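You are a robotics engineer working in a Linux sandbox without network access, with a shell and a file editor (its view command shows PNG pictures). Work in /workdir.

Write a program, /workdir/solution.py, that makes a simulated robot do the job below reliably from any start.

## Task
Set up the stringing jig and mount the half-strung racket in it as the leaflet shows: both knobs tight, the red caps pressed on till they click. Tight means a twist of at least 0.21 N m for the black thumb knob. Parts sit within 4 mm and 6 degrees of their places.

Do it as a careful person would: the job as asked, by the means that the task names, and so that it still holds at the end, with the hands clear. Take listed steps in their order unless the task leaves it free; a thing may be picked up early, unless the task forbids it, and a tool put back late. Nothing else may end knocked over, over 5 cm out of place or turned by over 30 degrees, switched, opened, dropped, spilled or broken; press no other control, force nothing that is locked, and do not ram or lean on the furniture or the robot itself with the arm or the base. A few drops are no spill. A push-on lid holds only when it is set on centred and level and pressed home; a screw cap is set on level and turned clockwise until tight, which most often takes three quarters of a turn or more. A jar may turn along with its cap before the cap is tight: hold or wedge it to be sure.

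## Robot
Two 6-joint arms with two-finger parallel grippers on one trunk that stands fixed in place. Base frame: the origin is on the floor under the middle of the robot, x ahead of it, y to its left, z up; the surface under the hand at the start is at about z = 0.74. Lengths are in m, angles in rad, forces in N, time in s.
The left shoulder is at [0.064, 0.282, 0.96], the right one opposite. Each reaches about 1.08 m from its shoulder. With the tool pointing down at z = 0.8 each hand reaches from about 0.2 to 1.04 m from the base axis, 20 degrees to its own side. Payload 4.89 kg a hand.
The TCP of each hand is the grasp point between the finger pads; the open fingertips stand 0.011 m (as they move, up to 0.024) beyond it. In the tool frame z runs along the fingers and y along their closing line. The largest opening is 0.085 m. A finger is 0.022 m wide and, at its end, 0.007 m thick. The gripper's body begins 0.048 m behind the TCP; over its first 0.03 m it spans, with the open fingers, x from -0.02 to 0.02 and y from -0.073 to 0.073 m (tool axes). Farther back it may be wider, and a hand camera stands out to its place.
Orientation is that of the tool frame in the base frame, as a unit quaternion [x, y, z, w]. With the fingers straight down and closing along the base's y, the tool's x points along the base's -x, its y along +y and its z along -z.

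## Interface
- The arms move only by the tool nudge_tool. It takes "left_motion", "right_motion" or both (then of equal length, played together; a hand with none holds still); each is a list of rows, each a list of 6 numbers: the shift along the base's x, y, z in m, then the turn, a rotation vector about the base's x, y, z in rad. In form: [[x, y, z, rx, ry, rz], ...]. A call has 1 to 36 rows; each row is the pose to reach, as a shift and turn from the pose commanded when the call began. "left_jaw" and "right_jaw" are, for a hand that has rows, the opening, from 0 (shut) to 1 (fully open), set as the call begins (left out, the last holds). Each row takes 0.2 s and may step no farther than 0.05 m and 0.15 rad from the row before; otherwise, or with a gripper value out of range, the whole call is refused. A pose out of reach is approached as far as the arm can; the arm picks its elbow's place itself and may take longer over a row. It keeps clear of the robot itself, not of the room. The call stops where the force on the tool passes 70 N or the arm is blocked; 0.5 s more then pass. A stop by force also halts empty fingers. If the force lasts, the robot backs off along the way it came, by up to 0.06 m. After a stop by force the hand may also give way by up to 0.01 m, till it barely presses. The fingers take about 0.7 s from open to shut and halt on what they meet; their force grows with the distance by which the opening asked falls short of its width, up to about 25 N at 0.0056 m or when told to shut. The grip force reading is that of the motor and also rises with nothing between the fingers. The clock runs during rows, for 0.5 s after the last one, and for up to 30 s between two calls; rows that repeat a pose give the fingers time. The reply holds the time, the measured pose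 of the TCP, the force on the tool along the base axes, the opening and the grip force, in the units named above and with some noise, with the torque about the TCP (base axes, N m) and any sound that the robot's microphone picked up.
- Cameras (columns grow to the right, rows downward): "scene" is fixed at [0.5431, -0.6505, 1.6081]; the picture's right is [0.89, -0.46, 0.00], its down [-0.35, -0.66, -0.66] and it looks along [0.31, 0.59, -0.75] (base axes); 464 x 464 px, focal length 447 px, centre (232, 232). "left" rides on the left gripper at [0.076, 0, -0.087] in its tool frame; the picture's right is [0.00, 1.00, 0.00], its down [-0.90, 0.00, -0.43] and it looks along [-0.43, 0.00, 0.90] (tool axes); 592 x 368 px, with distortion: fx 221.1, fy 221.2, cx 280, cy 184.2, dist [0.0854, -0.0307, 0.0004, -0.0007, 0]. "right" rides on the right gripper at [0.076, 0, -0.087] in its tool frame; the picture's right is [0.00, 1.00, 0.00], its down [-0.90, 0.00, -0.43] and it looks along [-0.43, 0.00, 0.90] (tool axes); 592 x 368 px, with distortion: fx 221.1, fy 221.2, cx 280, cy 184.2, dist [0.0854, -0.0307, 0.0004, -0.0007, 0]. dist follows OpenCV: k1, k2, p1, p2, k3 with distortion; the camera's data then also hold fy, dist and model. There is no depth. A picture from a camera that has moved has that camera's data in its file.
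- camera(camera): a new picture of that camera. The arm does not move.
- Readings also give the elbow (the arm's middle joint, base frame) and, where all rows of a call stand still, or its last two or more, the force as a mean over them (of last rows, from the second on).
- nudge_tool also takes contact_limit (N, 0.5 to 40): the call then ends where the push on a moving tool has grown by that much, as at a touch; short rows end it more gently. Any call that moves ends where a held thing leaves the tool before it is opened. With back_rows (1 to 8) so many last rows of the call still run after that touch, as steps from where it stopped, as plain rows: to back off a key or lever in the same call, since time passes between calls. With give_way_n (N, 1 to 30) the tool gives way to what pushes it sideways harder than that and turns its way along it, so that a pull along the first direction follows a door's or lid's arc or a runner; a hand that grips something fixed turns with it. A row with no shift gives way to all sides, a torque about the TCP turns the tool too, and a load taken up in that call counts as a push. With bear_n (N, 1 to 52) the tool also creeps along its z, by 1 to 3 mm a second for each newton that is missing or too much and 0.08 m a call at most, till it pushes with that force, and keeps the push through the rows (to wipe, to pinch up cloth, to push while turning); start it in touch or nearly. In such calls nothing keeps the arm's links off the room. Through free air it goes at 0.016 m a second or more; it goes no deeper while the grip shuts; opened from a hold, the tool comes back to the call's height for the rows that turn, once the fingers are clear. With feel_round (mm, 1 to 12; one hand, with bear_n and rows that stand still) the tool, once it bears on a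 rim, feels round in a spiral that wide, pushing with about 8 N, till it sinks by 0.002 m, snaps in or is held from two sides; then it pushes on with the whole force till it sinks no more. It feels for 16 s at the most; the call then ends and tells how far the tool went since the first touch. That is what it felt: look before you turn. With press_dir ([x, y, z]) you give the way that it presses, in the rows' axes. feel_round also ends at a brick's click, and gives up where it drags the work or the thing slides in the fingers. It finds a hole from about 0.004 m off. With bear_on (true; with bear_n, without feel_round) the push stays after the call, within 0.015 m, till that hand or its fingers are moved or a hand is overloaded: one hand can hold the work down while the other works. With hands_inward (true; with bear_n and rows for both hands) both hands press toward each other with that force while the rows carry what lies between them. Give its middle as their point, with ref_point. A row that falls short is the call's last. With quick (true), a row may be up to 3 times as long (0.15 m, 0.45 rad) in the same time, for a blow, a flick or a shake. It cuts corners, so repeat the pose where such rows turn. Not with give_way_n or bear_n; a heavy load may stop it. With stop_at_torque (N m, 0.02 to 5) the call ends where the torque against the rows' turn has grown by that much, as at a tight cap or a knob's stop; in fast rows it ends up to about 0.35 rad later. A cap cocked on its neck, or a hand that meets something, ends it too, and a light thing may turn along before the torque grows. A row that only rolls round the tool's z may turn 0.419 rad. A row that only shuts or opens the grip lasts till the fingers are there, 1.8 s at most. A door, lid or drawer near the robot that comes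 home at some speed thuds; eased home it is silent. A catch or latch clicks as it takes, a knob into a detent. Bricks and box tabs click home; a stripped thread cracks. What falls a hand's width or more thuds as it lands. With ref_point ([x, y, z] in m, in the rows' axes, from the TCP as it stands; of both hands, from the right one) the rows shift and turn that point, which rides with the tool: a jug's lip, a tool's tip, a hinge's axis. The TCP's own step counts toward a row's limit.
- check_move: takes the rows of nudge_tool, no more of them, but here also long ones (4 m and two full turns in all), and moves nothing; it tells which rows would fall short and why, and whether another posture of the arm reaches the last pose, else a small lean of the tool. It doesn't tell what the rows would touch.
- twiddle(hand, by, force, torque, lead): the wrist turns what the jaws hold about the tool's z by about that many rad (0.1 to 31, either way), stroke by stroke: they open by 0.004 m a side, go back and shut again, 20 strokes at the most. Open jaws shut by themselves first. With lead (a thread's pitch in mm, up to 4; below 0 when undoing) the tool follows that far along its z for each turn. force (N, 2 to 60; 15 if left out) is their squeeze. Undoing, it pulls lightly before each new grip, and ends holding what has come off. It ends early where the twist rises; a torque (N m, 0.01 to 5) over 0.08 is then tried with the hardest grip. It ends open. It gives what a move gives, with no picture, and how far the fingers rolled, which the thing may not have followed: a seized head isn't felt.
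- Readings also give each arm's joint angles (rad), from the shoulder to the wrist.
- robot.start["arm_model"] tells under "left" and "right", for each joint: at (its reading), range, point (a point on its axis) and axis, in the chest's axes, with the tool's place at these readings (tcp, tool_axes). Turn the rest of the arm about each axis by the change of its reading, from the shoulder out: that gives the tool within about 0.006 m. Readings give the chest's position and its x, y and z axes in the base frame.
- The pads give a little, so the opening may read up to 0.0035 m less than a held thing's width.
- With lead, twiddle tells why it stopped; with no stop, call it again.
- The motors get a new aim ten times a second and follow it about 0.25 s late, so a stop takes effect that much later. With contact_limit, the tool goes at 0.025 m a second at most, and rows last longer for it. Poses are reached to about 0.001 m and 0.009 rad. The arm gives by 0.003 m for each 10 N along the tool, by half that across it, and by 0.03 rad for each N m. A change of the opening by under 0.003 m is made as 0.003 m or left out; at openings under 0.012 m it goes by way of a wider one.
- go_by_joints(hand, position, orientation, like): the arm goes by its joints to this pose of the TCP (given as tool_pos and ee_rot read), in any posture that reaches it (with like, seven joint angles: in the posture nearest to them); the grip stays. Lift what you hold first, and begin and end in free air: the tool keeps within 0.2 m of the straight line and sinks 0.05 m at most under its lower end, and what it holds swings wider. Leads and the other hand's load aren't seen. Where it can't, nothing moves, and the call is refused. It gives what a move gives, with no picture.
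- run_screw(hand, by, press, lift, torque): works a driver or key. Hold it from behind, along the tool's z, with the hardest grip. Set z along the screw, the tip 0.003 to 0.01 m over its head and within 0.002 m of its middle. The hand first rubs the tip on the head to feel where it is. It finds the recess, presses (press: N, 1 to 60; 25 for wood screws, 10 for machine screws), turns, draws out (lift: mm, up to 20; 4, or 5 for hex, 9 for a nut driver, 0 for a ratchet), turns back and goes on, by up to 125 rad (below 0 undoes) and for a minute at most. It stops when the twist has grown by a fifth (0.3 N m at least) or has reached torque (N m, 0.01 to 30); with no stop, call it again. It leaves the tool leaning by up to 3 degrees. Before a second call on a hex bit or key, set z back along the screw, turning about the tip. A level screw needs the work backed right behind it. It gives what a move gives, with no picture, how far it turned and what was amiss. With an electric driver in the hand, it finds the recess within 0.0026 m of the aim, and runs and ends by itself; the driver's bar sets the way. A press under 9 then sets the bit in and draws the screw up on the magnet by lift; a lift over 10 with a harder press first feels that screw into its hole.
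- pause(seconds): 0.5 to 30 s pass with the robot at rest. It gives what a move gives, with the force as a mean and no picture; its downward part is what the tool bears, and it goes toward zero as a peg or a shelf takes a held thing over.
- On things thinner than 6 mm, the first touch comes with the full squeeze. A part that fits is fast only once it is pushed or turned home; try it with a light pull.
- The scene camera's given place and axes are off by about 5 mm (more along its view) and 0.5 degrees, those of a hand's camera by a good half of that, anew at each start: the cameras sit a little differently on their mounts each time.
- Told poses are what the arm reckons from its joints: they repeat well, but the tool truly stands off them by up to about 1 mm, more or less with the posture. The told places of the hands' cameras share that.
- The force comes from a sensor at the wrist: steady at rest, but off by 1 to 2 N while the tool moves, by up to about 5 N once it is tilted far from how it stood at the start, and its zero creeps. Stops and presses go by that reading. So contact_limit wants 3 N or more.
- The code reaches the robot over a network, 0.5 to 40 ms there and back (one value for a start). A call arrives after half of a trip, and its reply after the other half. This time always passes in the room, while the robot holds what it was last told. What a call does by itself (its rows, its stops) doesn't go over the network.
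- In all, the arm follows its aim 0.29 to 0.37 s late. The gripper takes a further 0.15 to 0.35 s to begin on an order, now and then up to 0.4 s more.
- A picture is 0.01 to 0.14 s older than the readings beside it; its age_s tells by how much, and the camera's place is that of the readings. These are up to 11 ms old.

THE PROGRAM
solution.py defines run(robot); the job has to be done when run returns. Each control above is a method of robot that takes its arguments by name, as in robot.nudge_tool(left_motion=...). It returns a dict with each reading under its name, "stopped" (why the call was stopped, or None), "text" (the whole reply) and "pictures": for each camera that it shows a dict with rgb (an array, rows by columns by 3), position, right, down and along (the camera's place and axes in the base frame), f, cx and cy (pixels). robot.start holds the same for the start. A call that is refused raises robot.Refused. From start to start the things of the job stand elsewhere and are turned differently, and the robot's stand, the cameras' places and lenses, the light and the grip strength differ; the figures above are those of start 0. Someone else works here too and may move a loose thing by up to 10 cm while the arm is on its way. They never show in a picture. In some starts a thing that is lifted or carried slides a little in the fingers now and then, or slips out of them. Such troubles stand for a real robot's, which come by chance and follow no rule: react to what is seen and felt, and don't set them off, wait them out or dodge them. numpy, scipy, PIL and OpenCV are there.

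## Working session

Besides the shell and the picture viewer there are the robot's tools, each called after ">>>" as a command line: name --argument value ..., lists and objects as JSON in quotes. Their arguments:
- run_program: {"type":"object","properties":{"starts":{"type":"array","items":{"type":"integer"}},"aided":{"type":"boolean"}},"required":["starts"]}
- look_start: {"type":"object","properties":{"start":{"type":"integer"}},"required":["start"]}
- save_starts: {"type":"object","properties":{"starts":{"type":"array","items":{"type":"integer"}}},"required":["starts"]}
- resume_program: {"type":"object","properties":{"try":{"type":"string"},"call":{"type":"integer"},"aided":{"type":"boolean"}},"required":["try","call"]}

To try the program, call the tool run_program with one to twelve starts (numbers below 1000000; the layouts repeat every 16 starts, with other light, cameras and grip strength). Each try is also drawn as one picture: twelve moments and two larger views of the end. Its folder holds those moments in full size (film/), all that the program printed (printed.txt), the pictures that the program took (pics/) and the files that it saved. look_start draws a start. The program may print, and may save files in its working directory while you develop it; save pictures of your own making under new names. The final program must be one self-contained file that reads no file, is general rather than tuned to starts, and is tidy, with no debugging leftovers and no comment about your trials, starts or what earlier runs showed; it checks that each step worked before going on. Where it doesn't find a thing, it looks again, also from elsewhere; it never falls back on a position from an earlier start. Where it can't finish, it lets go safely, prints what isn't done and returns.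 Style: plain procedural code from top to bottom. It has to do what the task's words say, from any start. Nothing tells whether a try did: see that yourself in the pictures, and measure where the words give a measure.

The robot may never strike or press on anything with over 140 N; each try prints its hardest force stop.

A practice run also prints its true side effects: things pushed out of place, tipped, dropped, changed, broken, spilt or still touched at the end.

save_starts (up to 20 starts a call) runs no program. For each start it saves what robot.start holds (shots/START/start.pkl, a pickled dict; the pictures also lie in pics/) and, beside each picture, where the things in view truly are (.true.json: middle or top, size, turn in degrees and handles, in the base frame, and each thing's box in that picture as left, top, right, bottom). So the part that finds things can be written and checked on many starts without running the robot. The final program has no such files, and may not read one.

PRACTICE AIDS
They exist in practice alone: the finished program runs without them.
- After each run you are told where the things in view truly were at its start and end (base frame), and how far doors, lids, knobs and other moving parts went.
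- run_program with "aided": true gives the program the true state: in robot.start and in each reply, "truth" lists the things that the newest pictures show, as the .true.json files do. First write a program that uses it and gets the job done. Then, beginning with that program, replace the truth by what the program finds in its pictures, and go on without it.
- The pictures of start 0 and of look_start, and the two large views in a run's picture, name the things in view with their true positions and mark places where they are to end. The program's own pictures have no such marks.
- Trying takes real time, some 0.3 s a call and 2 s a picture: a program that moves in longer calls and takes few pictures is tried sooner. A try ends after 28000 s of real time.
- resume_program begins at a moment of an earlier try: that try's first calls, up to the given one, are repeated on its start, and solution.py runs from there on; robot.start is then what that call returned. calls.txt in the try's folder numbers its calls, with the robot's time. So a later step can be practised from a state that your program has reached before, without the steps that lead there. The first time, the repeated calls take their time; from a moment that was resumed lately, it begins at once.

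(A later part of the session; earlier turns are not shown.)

```bash
cd /workdir && cat src/b_vision.py src/c_find.py
```

```text
# ---------------------------------------------------------------- pictures

# Hue range (degrees, of log red/green against log blue/green) and range of saturation.
HUES = {"blue": (88, 150, 0.2, 9), "purple": (45, 85, 0.3, 9), "red": (-28, 15, 0.5, 9),
        "green": (-168, -98, 0.15, 9), "brass": (-92, -63, 0.45, 9), "yellow": (-88, -66, 0.9, 9),
        "orange": (-66, -35, 0.9, 9), "wood": (-65, -35, 0.2, 0.85)}

# How each hand camera really sits on its mount: a shift and a turn, in the camera's axes.
MOUNT = {"left": np.zeros(6), "right": np.zeros(6)}
# The tint that each hand camera gives to the bare table.
CAST = {"left": np.zeros(2), "right": np.zeros(2)}


def ramp(values, start, end):
    return np.clip((values - start) / (end - start), 0, 1)


def make_shot(hand, picture, tool_pos, tool_rot, width):
    """A picture without lens distortion, and the mask of what the fingers leave free."""
    lens = np.array([[picture["f"], 0, picture["cx"]], [0, picture.get("fy", picture["f"]), picture["cy"]], [0, 0, 1]])
    size = picture["rgb"].shape[1::-1]
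    maps = cv2.initUndistortRectifyMap(lens, np.array(picture.get("dist", [0] * 5), float), None, lens, size,
                                       cv2.CV_32FC1)
    image = cv2.remap(picture["rgb"].astype(np.float32), *maps, cv2.INTER_CUBIC, borderMode=cv2.BORDER_REPLICATE)
    axes = Rotation.from_matrix(np.column_stack([picture[key] for key in ("right", "down", "along")])).as_matrix()
    shot = dict(hand=hand, lens=lens, pos=np.array(picture["position"]), axes=axes,
                image=cv2.GaussianBlur(np.maximum(image, 0), (0, 0), 0.5))
    free = (maps[0] > 2) & (maps[0] < size[0] - 3) & (maps[1] > 2) & (maps[1] < size[1] - 3)
    fingers = make_thing("fingers", tool_pos, tool_rot, make_shape(finger_solids(width), 1))
    free &= ~ndimage.binary_dilation(covered(shot, [fingers]), iterations=3)
    free[[0, -1]] = free[:, [0, -1]] = False
    shot["free"] = free
    return shot


def viewpoint(shot):
    mount = MOUNT[shot["hand"]]
    return shot["pos"] + shot["axes"] @ mount[:3], shot["axes"] @ turn(mount[3:])


def to_rays(shot, points):
    eye, axes = viewpoint(shot)
    return (points - eye) @ axes @ shot["lens"].T


def project(shot, points):
    rays = to_rays(shot, points)
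    return np.clip(rays[..., :2] / np.maximum(rays[..., 2:], 0.001), -5000, 5000)


def sample(image, pixels):
    flat = pixels.astype(np.float32).reshape(len(pixels), -1, 2)
    values = cv2.remap(image.astype(np.float32, copy=False), flat[..., 0], flat[..., 1], cv2.INTER_LINEAR)
    return values.reshape(pixels.shape[:-1] + image.shape[2:])


def pixel_index(shot, pixels):
    rows, columns = shot["free"].shape
    return (np.clip(pixels[..., 1] + 0.5, 0, rows - 1).astype(np.int32) * columns
            + np.clip(pixels[..., 0] + 0.5, 0, columns - 1).astype(np.int32))


def in_view(shot, points):
    return shot["free"].ravel()[pixel_index(shot, project(shot, points))]


def shows(shot, point):
    return in_view(shot, point) and np.linalg.norm(shot["pos"] - point) < 0.42


def covered(shot, things):
    """Mask of the pixels that these things take up."""
    mask = np.zeros(shot["image"].shape[:2], np.uint8)
    for thing in things:
        for corners in thing["shape"]["corners"]:
            pixels = project(shot, to_base(thing, corners))
            cv2.fillConvexPoly(mask, cv2.convexHull(np.round(pixels).astype(np.int32)), 1)
    return mask > 0


def tint_map(shot):
    logs = np.log(cv2.GaussianBlur(shot["image"], (0, 0), 0.6) + 6)
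    return logs[..., [0, 2]] - logs[..., [1]] - CAST[shot["hand"]], logs.mean(2)


def colour_map(shot, name):
    """How well each pixel suits the named colour, from 0 to 1."""
    if "colours" not in shot:
        tint, light = tint_map(shot)
        hue, strength = np.degrees(np.arctan2(tint[..., 1], tint[..., 0])), np.linalg.norm(tint, axis=2)
        maps = {key: ramp(hue, first - 3, first + 3) * ramp(hue, last + 3, last - 3)
                * ramp(strength, 0.7 * least, 1.2 * least) * (strength < most)
                for key, (first, last, least, most) in HUES.items()}
        maps["hole"] = ramp(cv2.medianBlur(light, 3) - cv2.dilate(light, np.ones((13, 13))), -0.1, -0.4)
        around = ndimage.median_filter(np.where(shot["free"], light, np.median(light[shot["free"]]))[::8, ::8], 13)
        light -= cv2.resize(around, light.shape[::-1])
        maps["black"] = ramp(strength, 0.4, 0.25) * ramp(light, -0.1, -0.3)
        maps["white"] = ramp(strength, 0.3, 0.2) * ramp(light, -0.05, 0.12)
        maps["metal"] = ramp(strength, 0.65, 0.45) * (1 - maps["blue"]) * (1 - maps["green"])
        shot["colours"] = {key: (255 * value).astype(np.uint8) for key, value in maps.items()}
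    return shot["colours"][name] / np.float32(255)


def edge_maps(shot):
    """How strong an edge each pixel is, from 0 to 1, for eight directions of its normal."""
    if "edges" not in shot:
        image = cv2.GaussianBlur(shot["image"], (0, 0), 0.6)
        down, right = np.gradient(image, axis=(0, 1))
        slopes = np.array([np.linalg.norm(right * np.cos(a) + down * np.sin(a), axis=2)
                           for a in np.arange(8) * np.pi / 8], np.float32)
        slopes = (slopes - np.roll(slopes, 4, axis=0)) / (image.mean(2) + 40)
        shot["edges"] = (255 * np.sqrt(ramp(slopes, 0.012, 0.1))).astype(np.uint8)
    return shot["edges"] / np.float32(255)


def outline(thing, eye):
    """Points on the edges of a thing that can be seen from the eye, and the steps along these edges."""
    shape, eye = thing["shape"], to_own(thing, eye)
    lines = [(shape["points"], shape["steps"])]
    for low, high in zip(shape["low"][shape["round"]], shape["high"][shape["round"]]):
        (x, y, _), radius = (low + high) / 2, (high[0] - low[0]) / 2
        away = np.hypot(eye[0] - x, eye[1] - y)
        if away > radius and high[2] - low[2] > 0.002:
            for angle in np.arctan2(eye[1] - y, eye[0] - x) + np.arccos(radius / away) * np.array([-1, 1]):
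                flank = (x + radius * np.cos(angle), y + radius * np.sin(angle))
                lines.append(spaced((*flank, low[2]), (*flank, high[2]), shape["gap"]))
    points, steps = np.vstack([line[0] for line in lines]), np.vstack([line[1] for line in lines])
    seen = first_hits(shape, eye, points - eye, 0.0002)[0] > 1
    points, steps = points[seen], steps[seen]
    if "frame" in shape:
        along = (np.roll(shape["frame"], -1, 0) - np.roll(shape["frame"], 1, 0)) / 2
        side = unit(np.cross(along, shape["frame"] - eye)) * [0.005, 0.003, 0.003]
        points = np.vstack([points, shape["frame"] + side, shape["frame"] - side])
        steps = np.vstack([steps, along, along])
    return to_base(thing, points), steps @ thing["rot"].T


def patches(thing, eye):
    """Points all over the thing as the eye sees it and round about it, with the colour of each ("" off it)."""
    shape, eye = thing["shape"], to_own(thing, eye)
    across = np.linalg.svd([shape["middle"] - eye])[2][1:]
    ticks = np.linspace(-1, 1, 25) * (shape["radius"] + 0.004)
    rays = shape["middle"] - eye + np.stack(np.meshgrid(ticks, ticks), -1).reshape(-1, 2) @ across
    depth, solid = first_hits(shape, eye, rays)
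    on = np.isfinite(depth)
    beside = ndimage.binary_dilation(on.reshape(25, 25), iterations=2).ravel()
    points = eye + rays * np.where(on, depth - 0.005, 1)[:, None]
    return to_base(thing, points[beside]), np.where(on, shape["colours"][solid], "")[beside]


def unhidden(shot, points, others):
    """Which points are in the picture with neither the fingers nor other things before them."""
    eye = viewpoint(shot)[0]
    seen = in_view(shot, points)
    rays = unit(points - eye)
    for other in others:
        close = seen & (np.linalg.norm(np.cross(rays, middle_of(other) - eye), axis=1) < other["shape"]["radius"])
        if close.any():
            seen[close] = first_hits(other["shape"], to_own(other, eye), (points[close] - eye) @ other["rot"],
                                     0.0002)[0] > 0.99
    return seen


def match_edges(thing, shot, others, reach):
    """Pair the thing's edges with the picture's. Gives the points, how each moves its edge (pixels per
    metre), how far the picture's edge lies off (pixels), how clear that is, and the length it stands for."""
    eye, axes = viewpoint(shot)
    points, steps = outline(thing, eye)
    seen = unhidden(shot, points, others)
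    points, steps = points[seen], steps[seen]
    if not len(points):
        return points, points, np.zeros(0), np.zeros(0), np.zeros(0)
    pixels = project(shot, points)
    along = project(shot, points + steps / 2) - project(shot, points - steps / 2) + 1e-9
    length, along = np.linalg.norm(along, axis=1), unit(along)
    normal = along[:, ::-1] * [-1, 1]
    ticks = np.arange(-reach - 1, reach + 1.01, 0.5)
    strips = sample(shot["image"], pixels[:, None, None] + ticks[:, None, None] * normal[:, None, None]
                    + np.array([[-1], [0], [1]]) * along[:, None, None])
    profile = strips.mean(2)
    slope = np.linalg.norm(profile[:, 2:] - profile[:, :-2], axis=2)
    skew = np.linalg.norm(strips[:, 1:-1, 2] - strips[:, 1:-1, 0], axis=2) / 2
    clear = np.maximum((slope - skew) / (profile[:, 1:-1].mean(2) + 40), 0)[:, 1:-1]
    clear *= (slope[:, 1:-1] >= slope[:, :-2]) & (slope[:, 1:-1] > slope[:, 2:])
    rows, best = np.arange(len(points)), np.argmax(np.sqrt(clear) * np.exp(-0.8 * (ticks[2:-2] / reach) ** 2), 1)
    before, peak, after = (slope[rows, best + k] for k in range(3))
    offset = ticks[best + 2] + np.clip(0.25 * (before - after) / np.minimum(before - 2 * peak + after, -1e-6), -1, 1)
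    pull = np.column_stack([normal, -(normal * pixels).sum(1)]) @ shot["lens"] @ axes.T / to_rays(shot, points)[:, 2:]
    return points, pull, offset, ramp(clear[rows, best], 0.01, 0.07), np.minimum(length, 4) / 4


def robust_step(jacobian, offset, weight, stiffness, drift, scale):
    """One least-squares step that gives little heed to edges far off; a spring holds the unknowns back."""
    step = np.zeros(len(drift))
    for _ in range(6):
        heed = weight / (1 + ((offset - jacobian @ step) / scale) ** 2) ** 2
        step = np.linalg.solve(jacobian.T @ (jacobian * heed[:, None]) + stiffness,
                               jacobian.T @ (heed * offset) - stiffness @ drift)
    return step


def fit(thing, shots, others, play, axes=LEVEL, reaches=(4, 3, 2, 1.5, 1.5), pivot=None):
    """The thing, moved onto its edges in the pictures. play is how far it may be off: three shifts (m)
    and three turns about the pivot (degrees), along the axes."""
    thing = dict(thing)
    pivot = thing["shape"]["middle"] if pivot is None else to_own(thing, pivot)
    frame = np.kron(np.eye(2), axes)
    stiffness = frame @ np.diag(np.maximum(np.r_[play[:3], np.radians(play[3:])], 1e-6) ** -2) @ frame.T
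    drift = np.zeros(6)
    for reach in reaches:
        centre = to_base(thing, pivot)
        matches = [match_edges(thing, shot, others, reach) for shot in shots]
        points, pull, offset, clear, length = (np.concatenate(column) for column in zip(*matches))
        jacobian = np.hstack([pull, np.cross(points - centre, pull)])
        step = robust_step(jacobian, offset, clear ** 2 * length, stiffness, drift, reach / 3)
        drift += step
        thing["rot"] = turn(step[3:]) @ thing["rot"]
        thing["pos"] = centre + step[:3] - thing["rot"] @ pivot
    return thing


def edge_likeness(thing, shots, others):
    """How well the pictures bear out the thing's edges (0 to 1), and how many whole views that rests on."""
    hits, total, views = 0.0, 1e-6, 0.0
    for shot in shots:
        _, _, offset, clear, length = match_edges(thing, shot, others, 2)
        hits += (clear * length * np.exp(-(offset / 1.1) ** 2)).sum()
        total += length.sum()
        views += len(offset) / max(1, len(outline(thing, viewpoint(shot)[0])[0]))
    return hits / total, views


def likeness(thing, shots, others):
    """From 0 to 1, how well the pictures bear out the thing at its pose: its edges and a loose part's colours."""
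    score, views = edge_likeness(thing, shots, others)
    if thing["kind"] not in PARTS:
        return score
    on, off = [], []
    for shot in shots:
        points, colours = patches(thing, viewpoint(shot)[0])
        seen = unhidden(shot, points, others)
        index, colours = pixel_index(shot, project(shot, points[seen])), colours[seen]
        for name in set(colours) - {"any", "hole"}:
            (on if name else off).extend(colour_map(shot, name or PARTS[thing["kind"]][1]).ravel()[index[colours == name]])
    spill = 0 if thing["kind"] == "end post" else np.mean(off or [0])
    return score * np.mean(on or [0]) ** 0.7 * (1 - 0.5 * spill) * min(1, 0.4 + 0.4 * views)


def scan(guesses, shifts, shots, known, blur):
    """Try each guess at each shift. Gives them at their best shifts, the best first. Known things are left out."""
    kind = guesses[0]["kind"]
    scores, views = np.zeros((len(guesses), len(shifts))), np.ones((len(guesses), 1))
    for shot in shots:
        eye = viewpoint(shot)[0]
        free = shot["free"] & ~ndimage.binary_erosion(covered(shot, known))
        edges = [(cv2.dilate(layer, np.ones((blur, blur))) - 0.3) * free for layer in edge_maps(shot)]
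        tints = {name: (colour_map(shot, name) - 0.5) * free
                 for name in set(guesses[0]["shape"]["colours"]) - {"any"} if kind in PARTS}
        moves = to_rays(shot, eye + shifts).T.astype(np.float32, order="C")[:, None]

        def total(layer, rays, weights):
            if not len(rays):
                return 0
            x, y, z = rays.T.astype(np.float32)[..., None] + moves
            z = np.maximum(z, 0.001)
            return weights.astype(np.float32) @ cv2.remap(layer, x / z, y / z, cv2.INTER_NEAREST)

        for guess, score, count in zip(guesses, scores, views):
            if kind in PARTS and not shows(shot, middle_of(guess)):
                continue
            count += 1
            points, steps = outline(guess, eye)
            along, rays = project(shot, points + steps) - project(shot, points), to_rays(shot, points)
            normal = np.round(np.arctan2(along[:, 0], -along[:, 1]) * 8 / np.pi) % 8
            length = np.clip(np.linalg.norm(along, axis=1), 0.01, 4)
            for k in range(8):
                score += total(edges[k], rays[normal == k], length[normal == k] / length.sum())
            if tints:
                points, colours = patches(guess, eye)
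                rays, off = to_rays(shot, points), colours == ""
                weights = np.where(off, -0.3 / off.sum(), 0.6 / (~off).sum())
                for name, layer in tints.items():
                    chosen = (colours == name) | off & (name == PARTS[kind][1] != "metal")
                    score += total(layer, rays[chosen], weights[chosen])
    order = np.argsort(-(scores / views).max(1))
    return [dict(guesses[k], pos=guesses[k]["pos"] + shifts[scores[k].argmax()]) for k in order]


def shift_grid(reach_x, reach_y, step, heights=(0.0,)):
    xs, ys = (np.arange(-round(reach / step), round(reach / step) + 1) * step for reach in (reach_x, reach_y))
    return np.stack(np.meshgrid(xs, ys, heights), -1).reshape(-1, 3)


GRID = np.stack(np.meshgrid(np.arange(0.54, 1.16, 0.004), np.arange(-0.7, 0.84, 0.004), indexing="ij"), -1)


def top_view(shots, layers, height, known=()):
    """The mean of one layer per picture, laid out on GRID at this height, and how many pictures see each cell."""
    points = np.dstack([GRID, np.full(GRID.shape[:2], height)])
    total, count = np.zeros(GRID.shape[:2]), np.zeros(GRID.shape[:2])
    for shot, layer in zip(shots, layers):
        pixels, eye = project(shot, points), viewpoint(shot)[0]
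        steep = ramp(-unit(points - eye)[..., 2], 0.45, 0.7)
        seen = sample(shot["free"] & ~covered(shot, known), pixels) * steep
        total += sample(layer, pixels) * seen
        count += seen
    return total / np.maximum(count, 0.5), count


# ---------------------------------------------------------------- finding things

FREE_PLAY = (0.01, 0.01, 0.006, 15, 15, 15)
FLAT_PLAY = (0.01, 0.01, 0, 0, 0, 10)
RACKET_PLAY = (0.001, 0.01, 0.01, 2, 0.1, 0.3)
SURE = 0.28
AWL_FOOT = 0.004
ROOM = dict(front=0.0, wall=9.0)
PLATE_TINT = (-0.01, 0.075)


def facing(shots, point, most=4):
    """The nearest pictures that show this point."""
    shots = [shot for shot in shots if shows(shot, point)]
    return sorted(shots, key=lambda shot: np.linalg.norm(shot["pos"] - point))[:most]


def resting(kind, spot, rot, floor=TABLE):
    """A thing turned like this, with its middle over the spot, on the floor."""
    thing = make_thing(kind, (0, 0, 0), rot)
    thing["pos"] = np.array([*(spot[:2] - middle_of(thing)[:2]), floor - lowest(thing)])
    return thing


def find_jig(shots):
    guesses = [make_thing("jig", (0.85, 0.05, TABLE), yaw(angle)) for angle in range(-12, 13, 2)]
    guess = scan(guesses, shift_grid(0.13, 0.25, 0.006), shots, [], 5)[0]
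    jig = fit(guess, shots, [], FLAT_PLAY, reaches=(8, 6, 4, 3, 2))
    return jig if likeness(jig, shots, []) > 0.2 else None


def calibrate(jig, shots):
    """Learn from several views of the jig how one hand's camera sits; gives the jig as that hand sees it."""
    mount, jig = MOUNT[shots[0]["hand"]], dict(jig)
    stiffness = np.diag(np.array([0.01, 0.01, 0.03] + [0.004] * 3 + [0.008] * 3) ** -2)
    for reach in (10, 8, 6, 5, 4, 3, 2, 2, 1.5, 1.5):
        rows = []
        for shot in shots:
            eye, axes = viewpoint(shot)
            points, pull, offset, clear, length = match_edges(jig, shot, [], reach)
            rows.append(np.column_stack([pull[:, :2], np.cross(points - jig["pos"], pull)[:, 2], -pull @ axes,
                                         -np.cross(points - eye, pull) @ axes, offset, clear ** 2 * length]))
        rows = np.vstack(rows)
        step = robust_step(rows[:, :9], rows[:, 9], rows[:, 10], stiffness, np.r_[0, 0, 0, mount], reach / 3)
        jig["pos"], jig["rot"] = jig["pos"] + [*step[:2], 0], turn(UP * step[2]) @ jig["rot"]
        mount += step[3:]
    plate = to_base(jig, shift_grid(0.08, 0.13, 0.01, [PLATE]))
    tints = np.vstack([sample(tint_map(shot)[0], project(shot, plate))[in_view(shot, plate)] for shot in shots])
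    CAST[shots[0]["hand"]] += np.median(tints, axis=0) - PLATE_TINT
    return jig


def find_slabs(kind, colour, height, shots):
    """Large patches of one colour, as blocks of this height on the table."""
    patch = top_view(shots, [colour_map(shot, colour) for shot in shots], TABLE + min(height, 0.02))[0] > 0.45
    patch = ndimage.binary_fill_holes(patch & on_table(GRID, 0.004))
    labels, count = ndimage.label(ndimage.binary_opening(patch, np.ones((12, 12))))
    slabs = []
    for cells in (GRID[labels == k + 1] for k in range(count)):
        middle, size, angle = cv2.minAreaRect(cells.astype(np.float32))
        if len(cells) > 500 and max(size) < 0.36:
            x, y = np.array(size) / 2 + 0.002
            shape = make_shape([block(colour, (-x, x), (-y, y), (0, height))], 0.005)
            slabs.append(make_thing(kind, (*middle, TABLE), yaw(angle), shape))
    return slabs


def find_table_ends(shots, jig):
    """Where the table gives way to warmer colours: the floor at its front, and a wall at its left."""
    warmth, count = top_view(shots, [tint_map(shot)[0] @ [1, -1] for shot in shots], TABLE)
    bare = (warmth < 0.1) & (count > 0.3)
    xs, ys = GRID[:, 0, 0], GRID[0, :, 1]
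    ROOM["front"] = xs[np.argmax(bare.sum(1) > 0.5 * (count > 0.3).sum(1) + 5)]
    beyond = (ys > jig["pos"][1] + 0.3) & (bare.sum(0) < 0.15 * (count > 0.3).sum(0) + 3)
    ROOM["wall"] = ys[beyond][0] if beyond.any() else ys[-1]


def on_table(spots, margin):
    return (spots[..., 0] > ROOM["front"] + margin) & (spots[..., 1] < ROOM["wall"] - margin)


def find_leaflet(shots, jig):
    guesses = [make_thing("leaflet", jig["pos"] + [0.23, 0, 0], yaw(angle) @ pitch(27)) for angle in range(-8, 9)]
    leaflet = scan(guesses, shift_grid(0.07, 0.16, 0.004), shots, [jig], 3)[0]
    strips = [block("any", (-0.004, 0.04), (-0.225, 0.225), (z, z + 0.03)) for z in np.arange(0, 0.29, 0.03)]
    return dict(leaflet, shape=make_shape(strips, 1))


def find_racket(shots, known):
    orange = top_view(shots, [colour_map(shot, "orange") for shot in shots], TABLE + 0.02)[0] > 0.5
    labels, count = ndimage.label(orange)
    if not count:
        return None
    cells = GRID[labels == np.bincount(labels[orange]).argmax()]
    along = np.linalg.eigh(np.cov(cells.T, bias=True))[1][:, 1]
    heading = np.degrees(np.arctan2(along[1], along[0]))
    rots = [yaw(heading + flip + angle) @ pitch(91) for flip in (0, 180) for angle in np.arange(-5, 5.1, 0.5)]
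    guesses = [make_thing("racket", np.r_[cells.mean(0), TABLE + 0.013] + 0.43 * rot[:, 2], rot) for rot in rots]
    guess = scan(guesses, shift_grid(0.048, 0.008, 0.003) @ yaw(heading).T, shots, known, 3)[0]
    racket = fit(guess, shots, known, RACKET_PLAY, guess["rot"], (5, 4, 3, 2, 2))
    return racket if likeness(racket, shots, known) > 0.25 else None


def vacant(spots, known):
    """Which spots on the table are not taken by a known thing."""
    free = on_table(spots, 0.008)
    for thing in known:
        if thing["kind"] not in ("board", "jig"):
            points = to_own(thing, np.column_stack([spots, np.full(len(spots), TABLE + 0.015)]))
            free &= distances(thing["shape"], points) > (0.02 if thing["kind"] in ("leaflet", "cloth") else 0)
    return free


def hiding(known):
    return [thing for thing in known if thing["kind"] != "board"]


def seeds(kind, shots, known):
    """Spots where the colour of this kind gathers and nothing known explains it, the likeliest first."""
    colour = PARTS[kind][1]
    layers = [colour_map(shot, colour) for shot in shots]
    if colour in ("metal", "white", "black"):
        layers = [layer * cv2.blur(edge_maps(shot).max(0), (5, 5)) * 2 for layer, shot in zip(layers, shots)]
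    best = np.zeros(GRID.shape[:2])
    for height in (0.016, 0.008 + 0.7 * SHAPES[kind]["high"][:, 2].max()):
        view = top_view(shots, layers, TABLE + height, hiding(known))[0]
        best = np.maximum(best, ndimage.gaussian_filter(view, 2.5) - 0.5 * ndimage.gaussian_filter(view, 8))
    peaks = (best == ndimage.maximum_filter(best, 7)) & (best > 0.06)
    spots = GRID[peaks][np.argsort(-best[peaks])]
    return spots[vacant(spots, known)]


def upright_postures(kind):
    return [yaw(spin) for spin in (range(0, 180, 12) if kind == "clamp" else [0])]


def odd_postures(kind):
    """Tipped over an edge, lying, or on its head."""
    if kind == "clamp":
        return ([rot @ yaw(way) @ pitch(16) @ yaw(-way) for rot in upright_postures(kind) for way in range(0, 360, 60)]
                + [yaw(way) @ pitch(97) @ yaw(spin) for way in range(0, 360, 12) for spin in (0, 90)])
    return ([yaw(way) @ pitch(tip) for tip in (12, 22) for way in range(0, 360, 45)]
            + [yaw(way) @ pitch(90) for way in range(0, 360, 12)] + [pitch(180)])


def stand_of(awl):
    return make_thing("awl stand", awl["pos"] - AWL_FOOT * UP)


def settle(thing, shots, known):
    """Fit a loose part freely, then stand it square on what is under it if the pictures bear that out as well."""
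    if thing["kind"] == "awl" and lean(thing) < 10:
        known = known + [stand_of(thing)]
    thing = fit(thing, shots, known, FREE_PLAY)
    thing.update(score=likeness(thing, shots, known), square=False)
    floors = TABLE + np.array([0, BOARD, PLATE]) + AWL_FOOT * (thing["kind"] == "awl")
    floor = floors[abs(floors - thing["pos"][2]).argmin()]
    if lean(thing) < 10 and abs(floor - thing["pos"][2]) < 0.004:
        spin = np.degrees(np.arctan2(thing["rot"][1, 0], thing["rot"][0, 0]))
        square = fit(resting(thing["kind"], middle_of(thing), yaw(spin), floor), shots, known, FLAT_PLAY, reaches=(3, 2, 1.5))
        square.update(score=likeness(square, shots, known), square=True)
        if square["score"] > thing["score"] * (0.8 if lean(thing) < 4 else 0.92):
            return square
    return thing


def beyond_doubt(thing):
    return thing["score"] > PARTS[thing["kind"]][2]


def overlaps(thing, known):
    inner = to_base(thing, (thing["shape"]["low"] + thing["shape"]["high"]) / 2)
    inner = np.vstack([inner, middle_of(thing)])
    return any(distances(other["shape"], to_own(other, inner)).min() < 0 for other in hiding(known))


def search(kind, spots, rots, tries, shots, known):
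    """The best fitting parts of this kind round the spots, in one of these postures."""
    solid = [thing for thing in hiding(known) if thing["kind"] != "jig"]
    floors = (AWL_FOOT, AWL_FOOT + BOARD) if kind == "awl" else (0, BOARD)
    guesses = [resting(kind, spot, rot, floor_at(spot, known)) for spot in spots for rot in rots]
    found = []
    for guess in scan(guesses, shift_grid(0.024, 0.024, 0.003, floors), shots, solid, 2) if guesses else []:
        twin = any(np.linalg.norm(middle_of(guess) - middle_of(thing)) < 0.012 and beyond_doubt(thing) for thing in found)
        if not twin and len(found) < tries:
            found.append(settle(guess, facing(shots, middle_of(guess)), solid) if facing(shots, middle_of(guess))
                         else dict(guess, score=0))
    return [thing for thing in found if thing["score"] > SURE and on_table(middle_of(thing), 0)]


def floor_at(spot, known):
    """The height of the jig's plate if the spot is on it, else that of the table."""
    jig = next(thing for thing in known if thing["kind"] == "jig")
    return TABLE + PLATE * (distances(jig["shape"], to_own(jig, np.array([[*spot, TABLE + PLATE / 2]])))[0] < 0)


def best_apart(things, wanted, known):
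    chosen = []
    for thing in sorted(things, key=lambda thing: -thing["score"]):
        if sum(other["kind"] == thing["kind"] for other in chosen) < wanted[thing["kind"]]:
            if not overlaps(thing, known + chosen):
                chosen.append(thing)
    return chosen


def find_parts(wanted, shots, known):
    """So many parts of each kind as are wanted, apart from the known things; fewer if there are none."""
    candidates, good = [], []
    for odd in (False, True):
        for kind, count in wanted.items():
            def short():
                return count - sum(thing["kind"] == kind for thing in good)

            spots = seeds(kind, shots, known + good) if short() else []
            if odd:
                doubtful = [middle_of(thing)[:2] for thing in best_apart(candidates, wanted, known)
                            if thing["kind"] == kind and not beyond_doubt(thing)]
                batches = [([spot], odd_postures(kind), 3, facing(shots, np.r_[spot, TABLE + 0.025]))
                           for spot in doubtful + list(spots[:short() + 4])]
            else:
                spots = spots[:80 if PARTS[kind][1] in ("metal", "white", "black") else count + 3]
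                batches = [(spots, upright_postures(kind), count + 3, shots)]
            for batch in batches:
                if short():
                    candidates += search(kind, *batch, known + good)
                    good = [thing for thing in best_apart(candidates, wanted, known) if beyond_doubt(thing)]
    return best_apart(candidates, wanted, known)
```

```bash
cd /workdir && cat src/d_plan.py
```

```text
# ---------------------------------------------------------------- planning grips

HANDS = ("left", "right")
DOWN = np.diag([-1.0, 1.0, -1.0])
SHOULDER = {"left": np.array([0.06, 0.42, 0.96]), "right": np.array([0.06, -0.42, 0.96])}
OUTWARD = {"left": 1, "right": -1}
REACH = 0.806
ROLL_LIMIT = 2.95
TRAVEL = TABLE + 0.128
GAP = 0.004
MARGINS = (0.0015, 0.003, 0.005, 0.008, 0.012)
CROWDING = (np.inf, 2.0, 0.9, 0.3, 0.1, 0.0)
REGRIP_COST = 1.2
CELL = 0.001
MAP_CORNER = np.array([0.3, -0.75])
MAP_SIZE = (1000, 1600)

# For each kind: the width gripped, and three heights above its foot: where the fingertips pass its axis in
# a deep and in a shallow grip from above, and where the middle of the pads lies in a grip from the side.
GRIPS = {"end post": (0.04, 0.039, 0.046, 0.048), "side post": (0.028, 0.028, 0.04, 0.042),
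         "shaft rest": (0.03, 0.042, 0.048, 0.05), "clamp": (0.014, 0.033, 0.042, 0.044),
         "disc": (0.042, 0.002, 0.0045, 0.012), "knob": (0.032, 0.009, 0.014, 0.017),
         "cap": (0.03, 0.0065, 0.011, 0.0145), "awl": (0.015, 0.06, 0.07, 0.075),
         "spool": (0.048, 0.008, 0.015, 0.015), "racket": (0.0075, -0.22, -0.24, -0.22)}


def wrist(hand, pos, fingers):
    """The arm for a tool at pos that points along fingers: its two wrist joints, the forearm's end and its axis."""
    joint = pos - 0.242 * fingers
    x, y = (joint[..., k] - SHOULDER[hand][k] for k in (0, 1))
    heading = np.arctan2(y, x) + OUTWARD[hand] * np.arcsin(np.minimum(1, 0.134 / np.hypot(x, y)))
    across = np.stack([-np.sin(heading), np.cos(heading), 0 * heading], -1)
    axis = unit(np.cross(fingers, across))
    return joint, joint - 0.1 * axis, joint - 0.1 * axis + 0.134 * OUTWARD[hand] * across, axis


def roll_of(hand, pos, rot):
    axis = wrist(hand, pos, rot[..., 2])[3]
    return np.arctan2((axis * rot[..., 1]).sum(-1), -(axis * rot[..., 0]).sum(-1))


def with_roll(hand, pos, fingers, roll):
    axis = wrist(hand, pos, fingers)[3]
    x = np.sin(roll) * np.cross(axis, fingers) - np.cos(roll) * axis
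    return np.column_stack([x, np.cross(fingers, x), fingers])


def stretch(hand, pos, rot):
    """How far the arm is stretched at these poses; 9 where the wrist or the wall forbids a pose."""
    joint, inner, forearm, _ = wrist(hand, pos, rot[..., 2])
    sideways = abs((unit(forearm - inner) * rot[..., 2]).sum(-1))
    allowed = ((abs(roll_of(hand, pos, rot)) < ROLL_LIMIT) & (sideways < 0.85)
               & (np.maximum(forearm, joint + 0.02)[..., 1] < ROOM["wall"] - 0.055))
    return np.where(allowed, np.linalg.norm(forearm - SHOULDER[hand], axis=-1), 9)


def skin(solids, gap):
    """Points all over the surface of these solids."""
    points = []
    for is_round, _, low, high in solids:
        if is_round:
            points += [ring(UP * z, high[0], gap)[0] for z in np.arange(low[2], high[2] + gap, 2 * gap)]
        else:
            ticks = [np.linspace(a, b, int(np.ceil((b - a) / gap)) + 1) for a, b in zip(low, high)]
            cloud = np.stack(np.meshgrid(*ticks), -1).reshape(-1, 3)
            points.append(cloud[((cloud == low) | (cloud == high)).any(1)])
    return np.vstack(points)


BODY_SKIN = skin(HAND_BODY, 0.008)
BALL = unit(np.vstack([ring(UP * z, 1, 0.3)[0] for z in (0, -0.5, -1.2, -4)]))


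@functools.cache
def finger_skin(width):
    """Points on the fingers, opened to pass a thing of this width and shut on it."""
    fingers = finger_solids(min(width + 2 * GAP, WIDEST))
    return np.vstack([skin(fingers[:4] + finger_solids(width)[:2], 0.004), skin(fingers[4:], 0.007)])


def arm_skin(hand, pos, rot):
    """Points on the hand's body, the wrist and the lower end of the forearm."""
    joint, inner, forearm, _ = wrist(hand, pos, rot[:, 2])
    half = (SHOULDER[hand] - forearm) / 2
    to_elbow = unit(half + UP * np.sqrt(max(0.408 ** 2 - half @ half, 0)))
    return np.vstack([BODY_SKIN @ rot.T + pos] + [point + 0.062 * BALL for point in (joint, inner, (inner + forearm) / 2)]
                     + [forearm + along * to_elbow + 0.055 * BALL for along in (0, 0.07, 0.14, 0.21)])


def way_out(rot):
    """The steepest way up on which the pads slide along the thing between them."""
    return unit(UP - rot[2, 1] * rot[:, 1])


def height_maps(things):
    """The height of the table and of these things, once for each of the MARGINS kept round them."""
    flat, tall = np.full(MAP_SIZE, TABLE, np.float32), np.zeros(MAP_SIZE, np.float32)
    flat[:max(0, int((ROOM["front"] - 0.015 - MAP_CORNER[0]) / CELL))] = TABLE - 0.05
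    solids = [(to_base(thing, corners), thing["kind"]) for thing in things for corners in thing["shape"]["corners"]]
    for corners, kind in sorted(solids, key=lambda solid: solid[0][:, 2].max()):
        top = corners[:, 2].max()
        cells = np.round((corners[:, :2] - MAP_CORNER) / CELL).astype(np.int32)[:, ::-1]
        is_flat = kind in ("board", "jig") and top < TABLE + PLATE + 0.002
        cv2.fillConvexPoly(flat if is_flat else tall, cv2.convexHull(cells.copy()), float(top))
    tall[:, int((min(ROOM["wall"], 0.84) - 0.005 - MAP_CORNER[1]) / CELL):] = 2
    flat = cv2.dilate(flat, np.ones((5, 5))) + 0.0008
    discs = [cv2.getStructuringElement(cv2.MORPH_ELLIPSE, (2 * round(margin / CELL) + 1,) * 2) for margin in MARGINS]
    return np.array([np.maximum(flat, cv2.dilate(tall, disc) + margin) for disc, margin in zip(discs, MARGINS)])


def crowding(maps, points):
    """The cost of how close these points come to anything, all the way straight up."""
    x, y = np.clip((points[:, :2] - MAP_CORNER) / CELL + 0.5, 0, np.array(MAP_SIZE) - 1).astype(int).T
    return CROWDING[(maps[:, x, y] <= points[:, 2]).all(1).sum()]


@functools.cache
def grips_for(kind):
    """Ways to hold this kind, with the tool's poses in the part's own frame: by grip, then by turn about its axis."""
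    width, deep, shallow, middle = GRIPS[kind]
    if kind == "racket":
        options = [(width, height, side * tilt, [90 - 90 * side], 0.1 * (height == shallow) + ((tilt - 90) / 35) ** 2)
                   for height in (deep, shallow) for side in (1, -1) for tilt in (90, 80, 100, 70, 110)]
    else:
        faces = [(width, [90, 270]), (0.03, [0, 180])] if kind == "clamp" else [(width, range(0, 360, 10))]
        forms = [(height, tilt, extra) for height, extra in ((deep, 0), (shallow, 0.6))
                 for tilt in (0, 8, 15, 22, 30, 38, 45, -8, -15, -22, -30, -38, -45)]
        forms += [(middle, side * tilt, 0) for tilt in (55, 62, 70, 80, 90, 105, 120) for side in (1, -1)]
        options = [(width, height, tilt, spins, extra + (min(abs(tilt), 60) / 40) ** 2 + 0.1 * (tilt < 0))
                   for width, spins in faces for height, tilt, extra in forms]
    grips = []
    for width, height, tilt, spins, cost in options:
        if abs(tilt) > 45:
            crossing = (0, 0, fingertip(width) - 0.0052)
        else:
            crossing = (0.005 * np.clip(tilt / 15, -1, 1), 0, fingertip(width))
            height = max(height, min(height, deep) + 0.005 * np.sin(np.radians(abs(tilt))))
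        rots = np.array([yaw(spin) @ pitch(-tilt) @ DOWN for spin in spins])
        grips.append(dict(width=width, height=height, tilt=tilt, cost=cost, rots=rots, places=UP * height - rots @ crossing))
    return {key: np.array([grip[key] for grip in grips]) for key in grips[0]}


def tool_for(thing, grip, way):
    grips = grips_for(thing["kind"])
    return to_base(thing, grips["places"][grip, way]), thing["rot"] @ grips["rots"][grip, way]


def efforts_at(thing):
    """By hand, grip and turn: the cost of reaching the thing, if nothing were in the way."""
    grips = grips_for(thing["kind"])
    pos, rot = tool_for(thing, slice(None), slice(None))
    slant = np.degrees(np.arccos(np.clip(-rot[..., 2, 2], -1, 1)))
    common = grips["cost"][:, None] / 2 + 0.3 * (slant / 45) ** 2 + 5 * rot[..., 2, 1] ** 2
    for failed in thing.get("failed", []):
        common += 1.5 * ((rot * failed).sum((2, 3)) > 2.85)
    common[(slant > 82) | (abs(rot[..., 2, 1]) > 0.45)] = np.inf
    if thing.get("screwed"):
        common[grips["tilt"] != 0] = np.inf
    efforts = []
    for hand in HANDS:
        span = np.maximum(stretch(hand, pos, rot), stretch(hand, pos + UP * max(0, TRAVEL - lowest(thing)), rot) - 0.004)
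        efforts.append(np.where(span > REACH, np.inf, common + 0.1 * abs(roll_of(hand, pos, rot)) + 0.3 * ramp(span, 0.77, REACH)))
    return np.array(efforts)


def best_way(thing, side, grip, efforts, maps):
    """The cost and the turn of the best way to the thing for this hand and grip, past what stands round it."""
    fingers = finger_skin(grips_for(thing["kind"])["width"][grip])
    best = np.inf, 0
    for way in np.argsort(efforts[side, grip]):
        if efforts[side, grip, way] >= best[0]:
            break
        pos, rot = tool_for(thing, grip, way)
        stations = (0, 0.015, 0.03) if abs(rot[2, 1]) > 0.04 else (0,)
        cost = crowding(maps, np.vstack([fingers @ rot.T + pos + along * way_out(rot) for along in stations]))
        if cost < np.inf:
            best = min(best, (efforts[side, grip, way] + max(cost, crowding(maps, arm_skin(HANDS[side], pos, rot))), way))
    return best


def parking_spots(thing, maps, lying):
    """Places on the bare table or a board where the thing could stand or lie for a while, well clear of all else."""
    rots = ([yaw(way) @ pitch(90) for way in range(0, 360, 60)] if lying
            else [yaw(spin) for spin in ((0, 90) if thing["kind"] == "clamp" else (0,))])
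    radius = thing["shape"]["radius"] if lying else thing["shape"]["high"][:, :2].max()
    heights, square = maps[0], np.ones((2 * round((radius + 0.01) / CELL) + 1,) * 2)
    level = (cv2.dilate(heights, square) - cv2.erode(heights, square) < 0.001) & (heights < TABLE + BOARD + 0.002)
    cells = np.argwhere(level[::6, ::6]) * 6
    floors = np.where(heights[tuple(cells.T)] > TABLE + BOARD / 2, TABLE + BOARD, TABLE)
    spots = np.column_stack([cells * CELL + MAP_CORNER, floors])
    spots = spots[on_table(spots, 0.08 if lying else 0.045) & (spots[:, 0] < 1.0) & (spots[:, 1] > -0.5)]
    chosen = []
    while len(spots):
        chosen.append(spots[0])
        spots = spots[np.linalg.norm(spots - spots[0], axis=1) > (0.09 if lying else 0.045)]
    return [resting(thing["kind"], spot, rot, spot[2]) for spot in chosen for rot in rots]


def cheapest_route(costs, tolls):
    """costs holds, by place and hold, what it takes to get there. The first place is the start, the second the
    goal; at the others the hold may be changed, for a toll. Gives the total and the (place, hold) pairs passed."""
    ahead, stages = costs[1], []
    for _ in range(2):
        onward = costs + ahead
        by_way_of = costs + (onward.min(1) + tolls)[:, None]
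        stages.insert(0, (by_way_of.min(0) < ahead, by_way_of.argmin(0), onward.argmin(1)))
        ahead = np.minimum(ahead, by_way_of.min(0))
    route = [(0, (costs[0] + ahead).argmin())]
    for pays, spot, new_hold in stages:
        hold = route[-1][1]
        if pays[hold]:
            route += [(spot[hold], hold), (spot[hold], new_hold[spot[hold]])]
    return (costs[0] + ahead).min(), route + [(1, route[-1][1])]


def plan_by(places, maps):
    """The first carry on the best route from the first of these places to the second."""
    efforts = [efforts_at(place) for place in places]
    costs = np.array([effort.min(2).ravel() for effort in efforts])
    tolls = np.array([np.inf] * 2 + [REGRIP_COST + 0.5 * np.linalg.norm(spot["pos"] - places[0]["pos"]) for spot in places[2:]])
    ways, count = {}, efforts[0].shape[1]
    while True:
        total, route = cheapest_route(costs, tolls)
        unchecked = [stop for stop in route if stop not in ways]
        if total == np.inf:
            return dict(cost=total)
        if not unchecked:
            side, grip = divmod(route[0][1], count)
            return dict(cost=total, hand=HANDS[side], grip=grip, thing=places[0], start=ways[route[0]],
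                        goal=places[route[1][0]], end=ways[route[1]])
        for place, hold in unchecked:
            costs[place, hold], ways[place, hold] = best_way(places[place], *divmod(hold, count), efforts[place], maps)


def plan_move(thing, goal, things):
    """The first carry on the thing's way to the goal: straight there, or to a place where it is gripped anew."""
    maps = height_maps([other for other in things if other is not thing])
    plan = plan_by([thing, goal], maps)
    if plan["cost"] > REGRIP_COST + 0.6 and thing["kind"] != "racket":
        spots = parking_spots(thing, maps, False) if thing["kind"] != "awl" else []
        plan = plan_by([thing, goal] + spots + (parking_spots(thing, maps, True) if lean(thing) > 45 else []), maps)
    return plan


def cost_of(plan):
    return plan["cost"]
```

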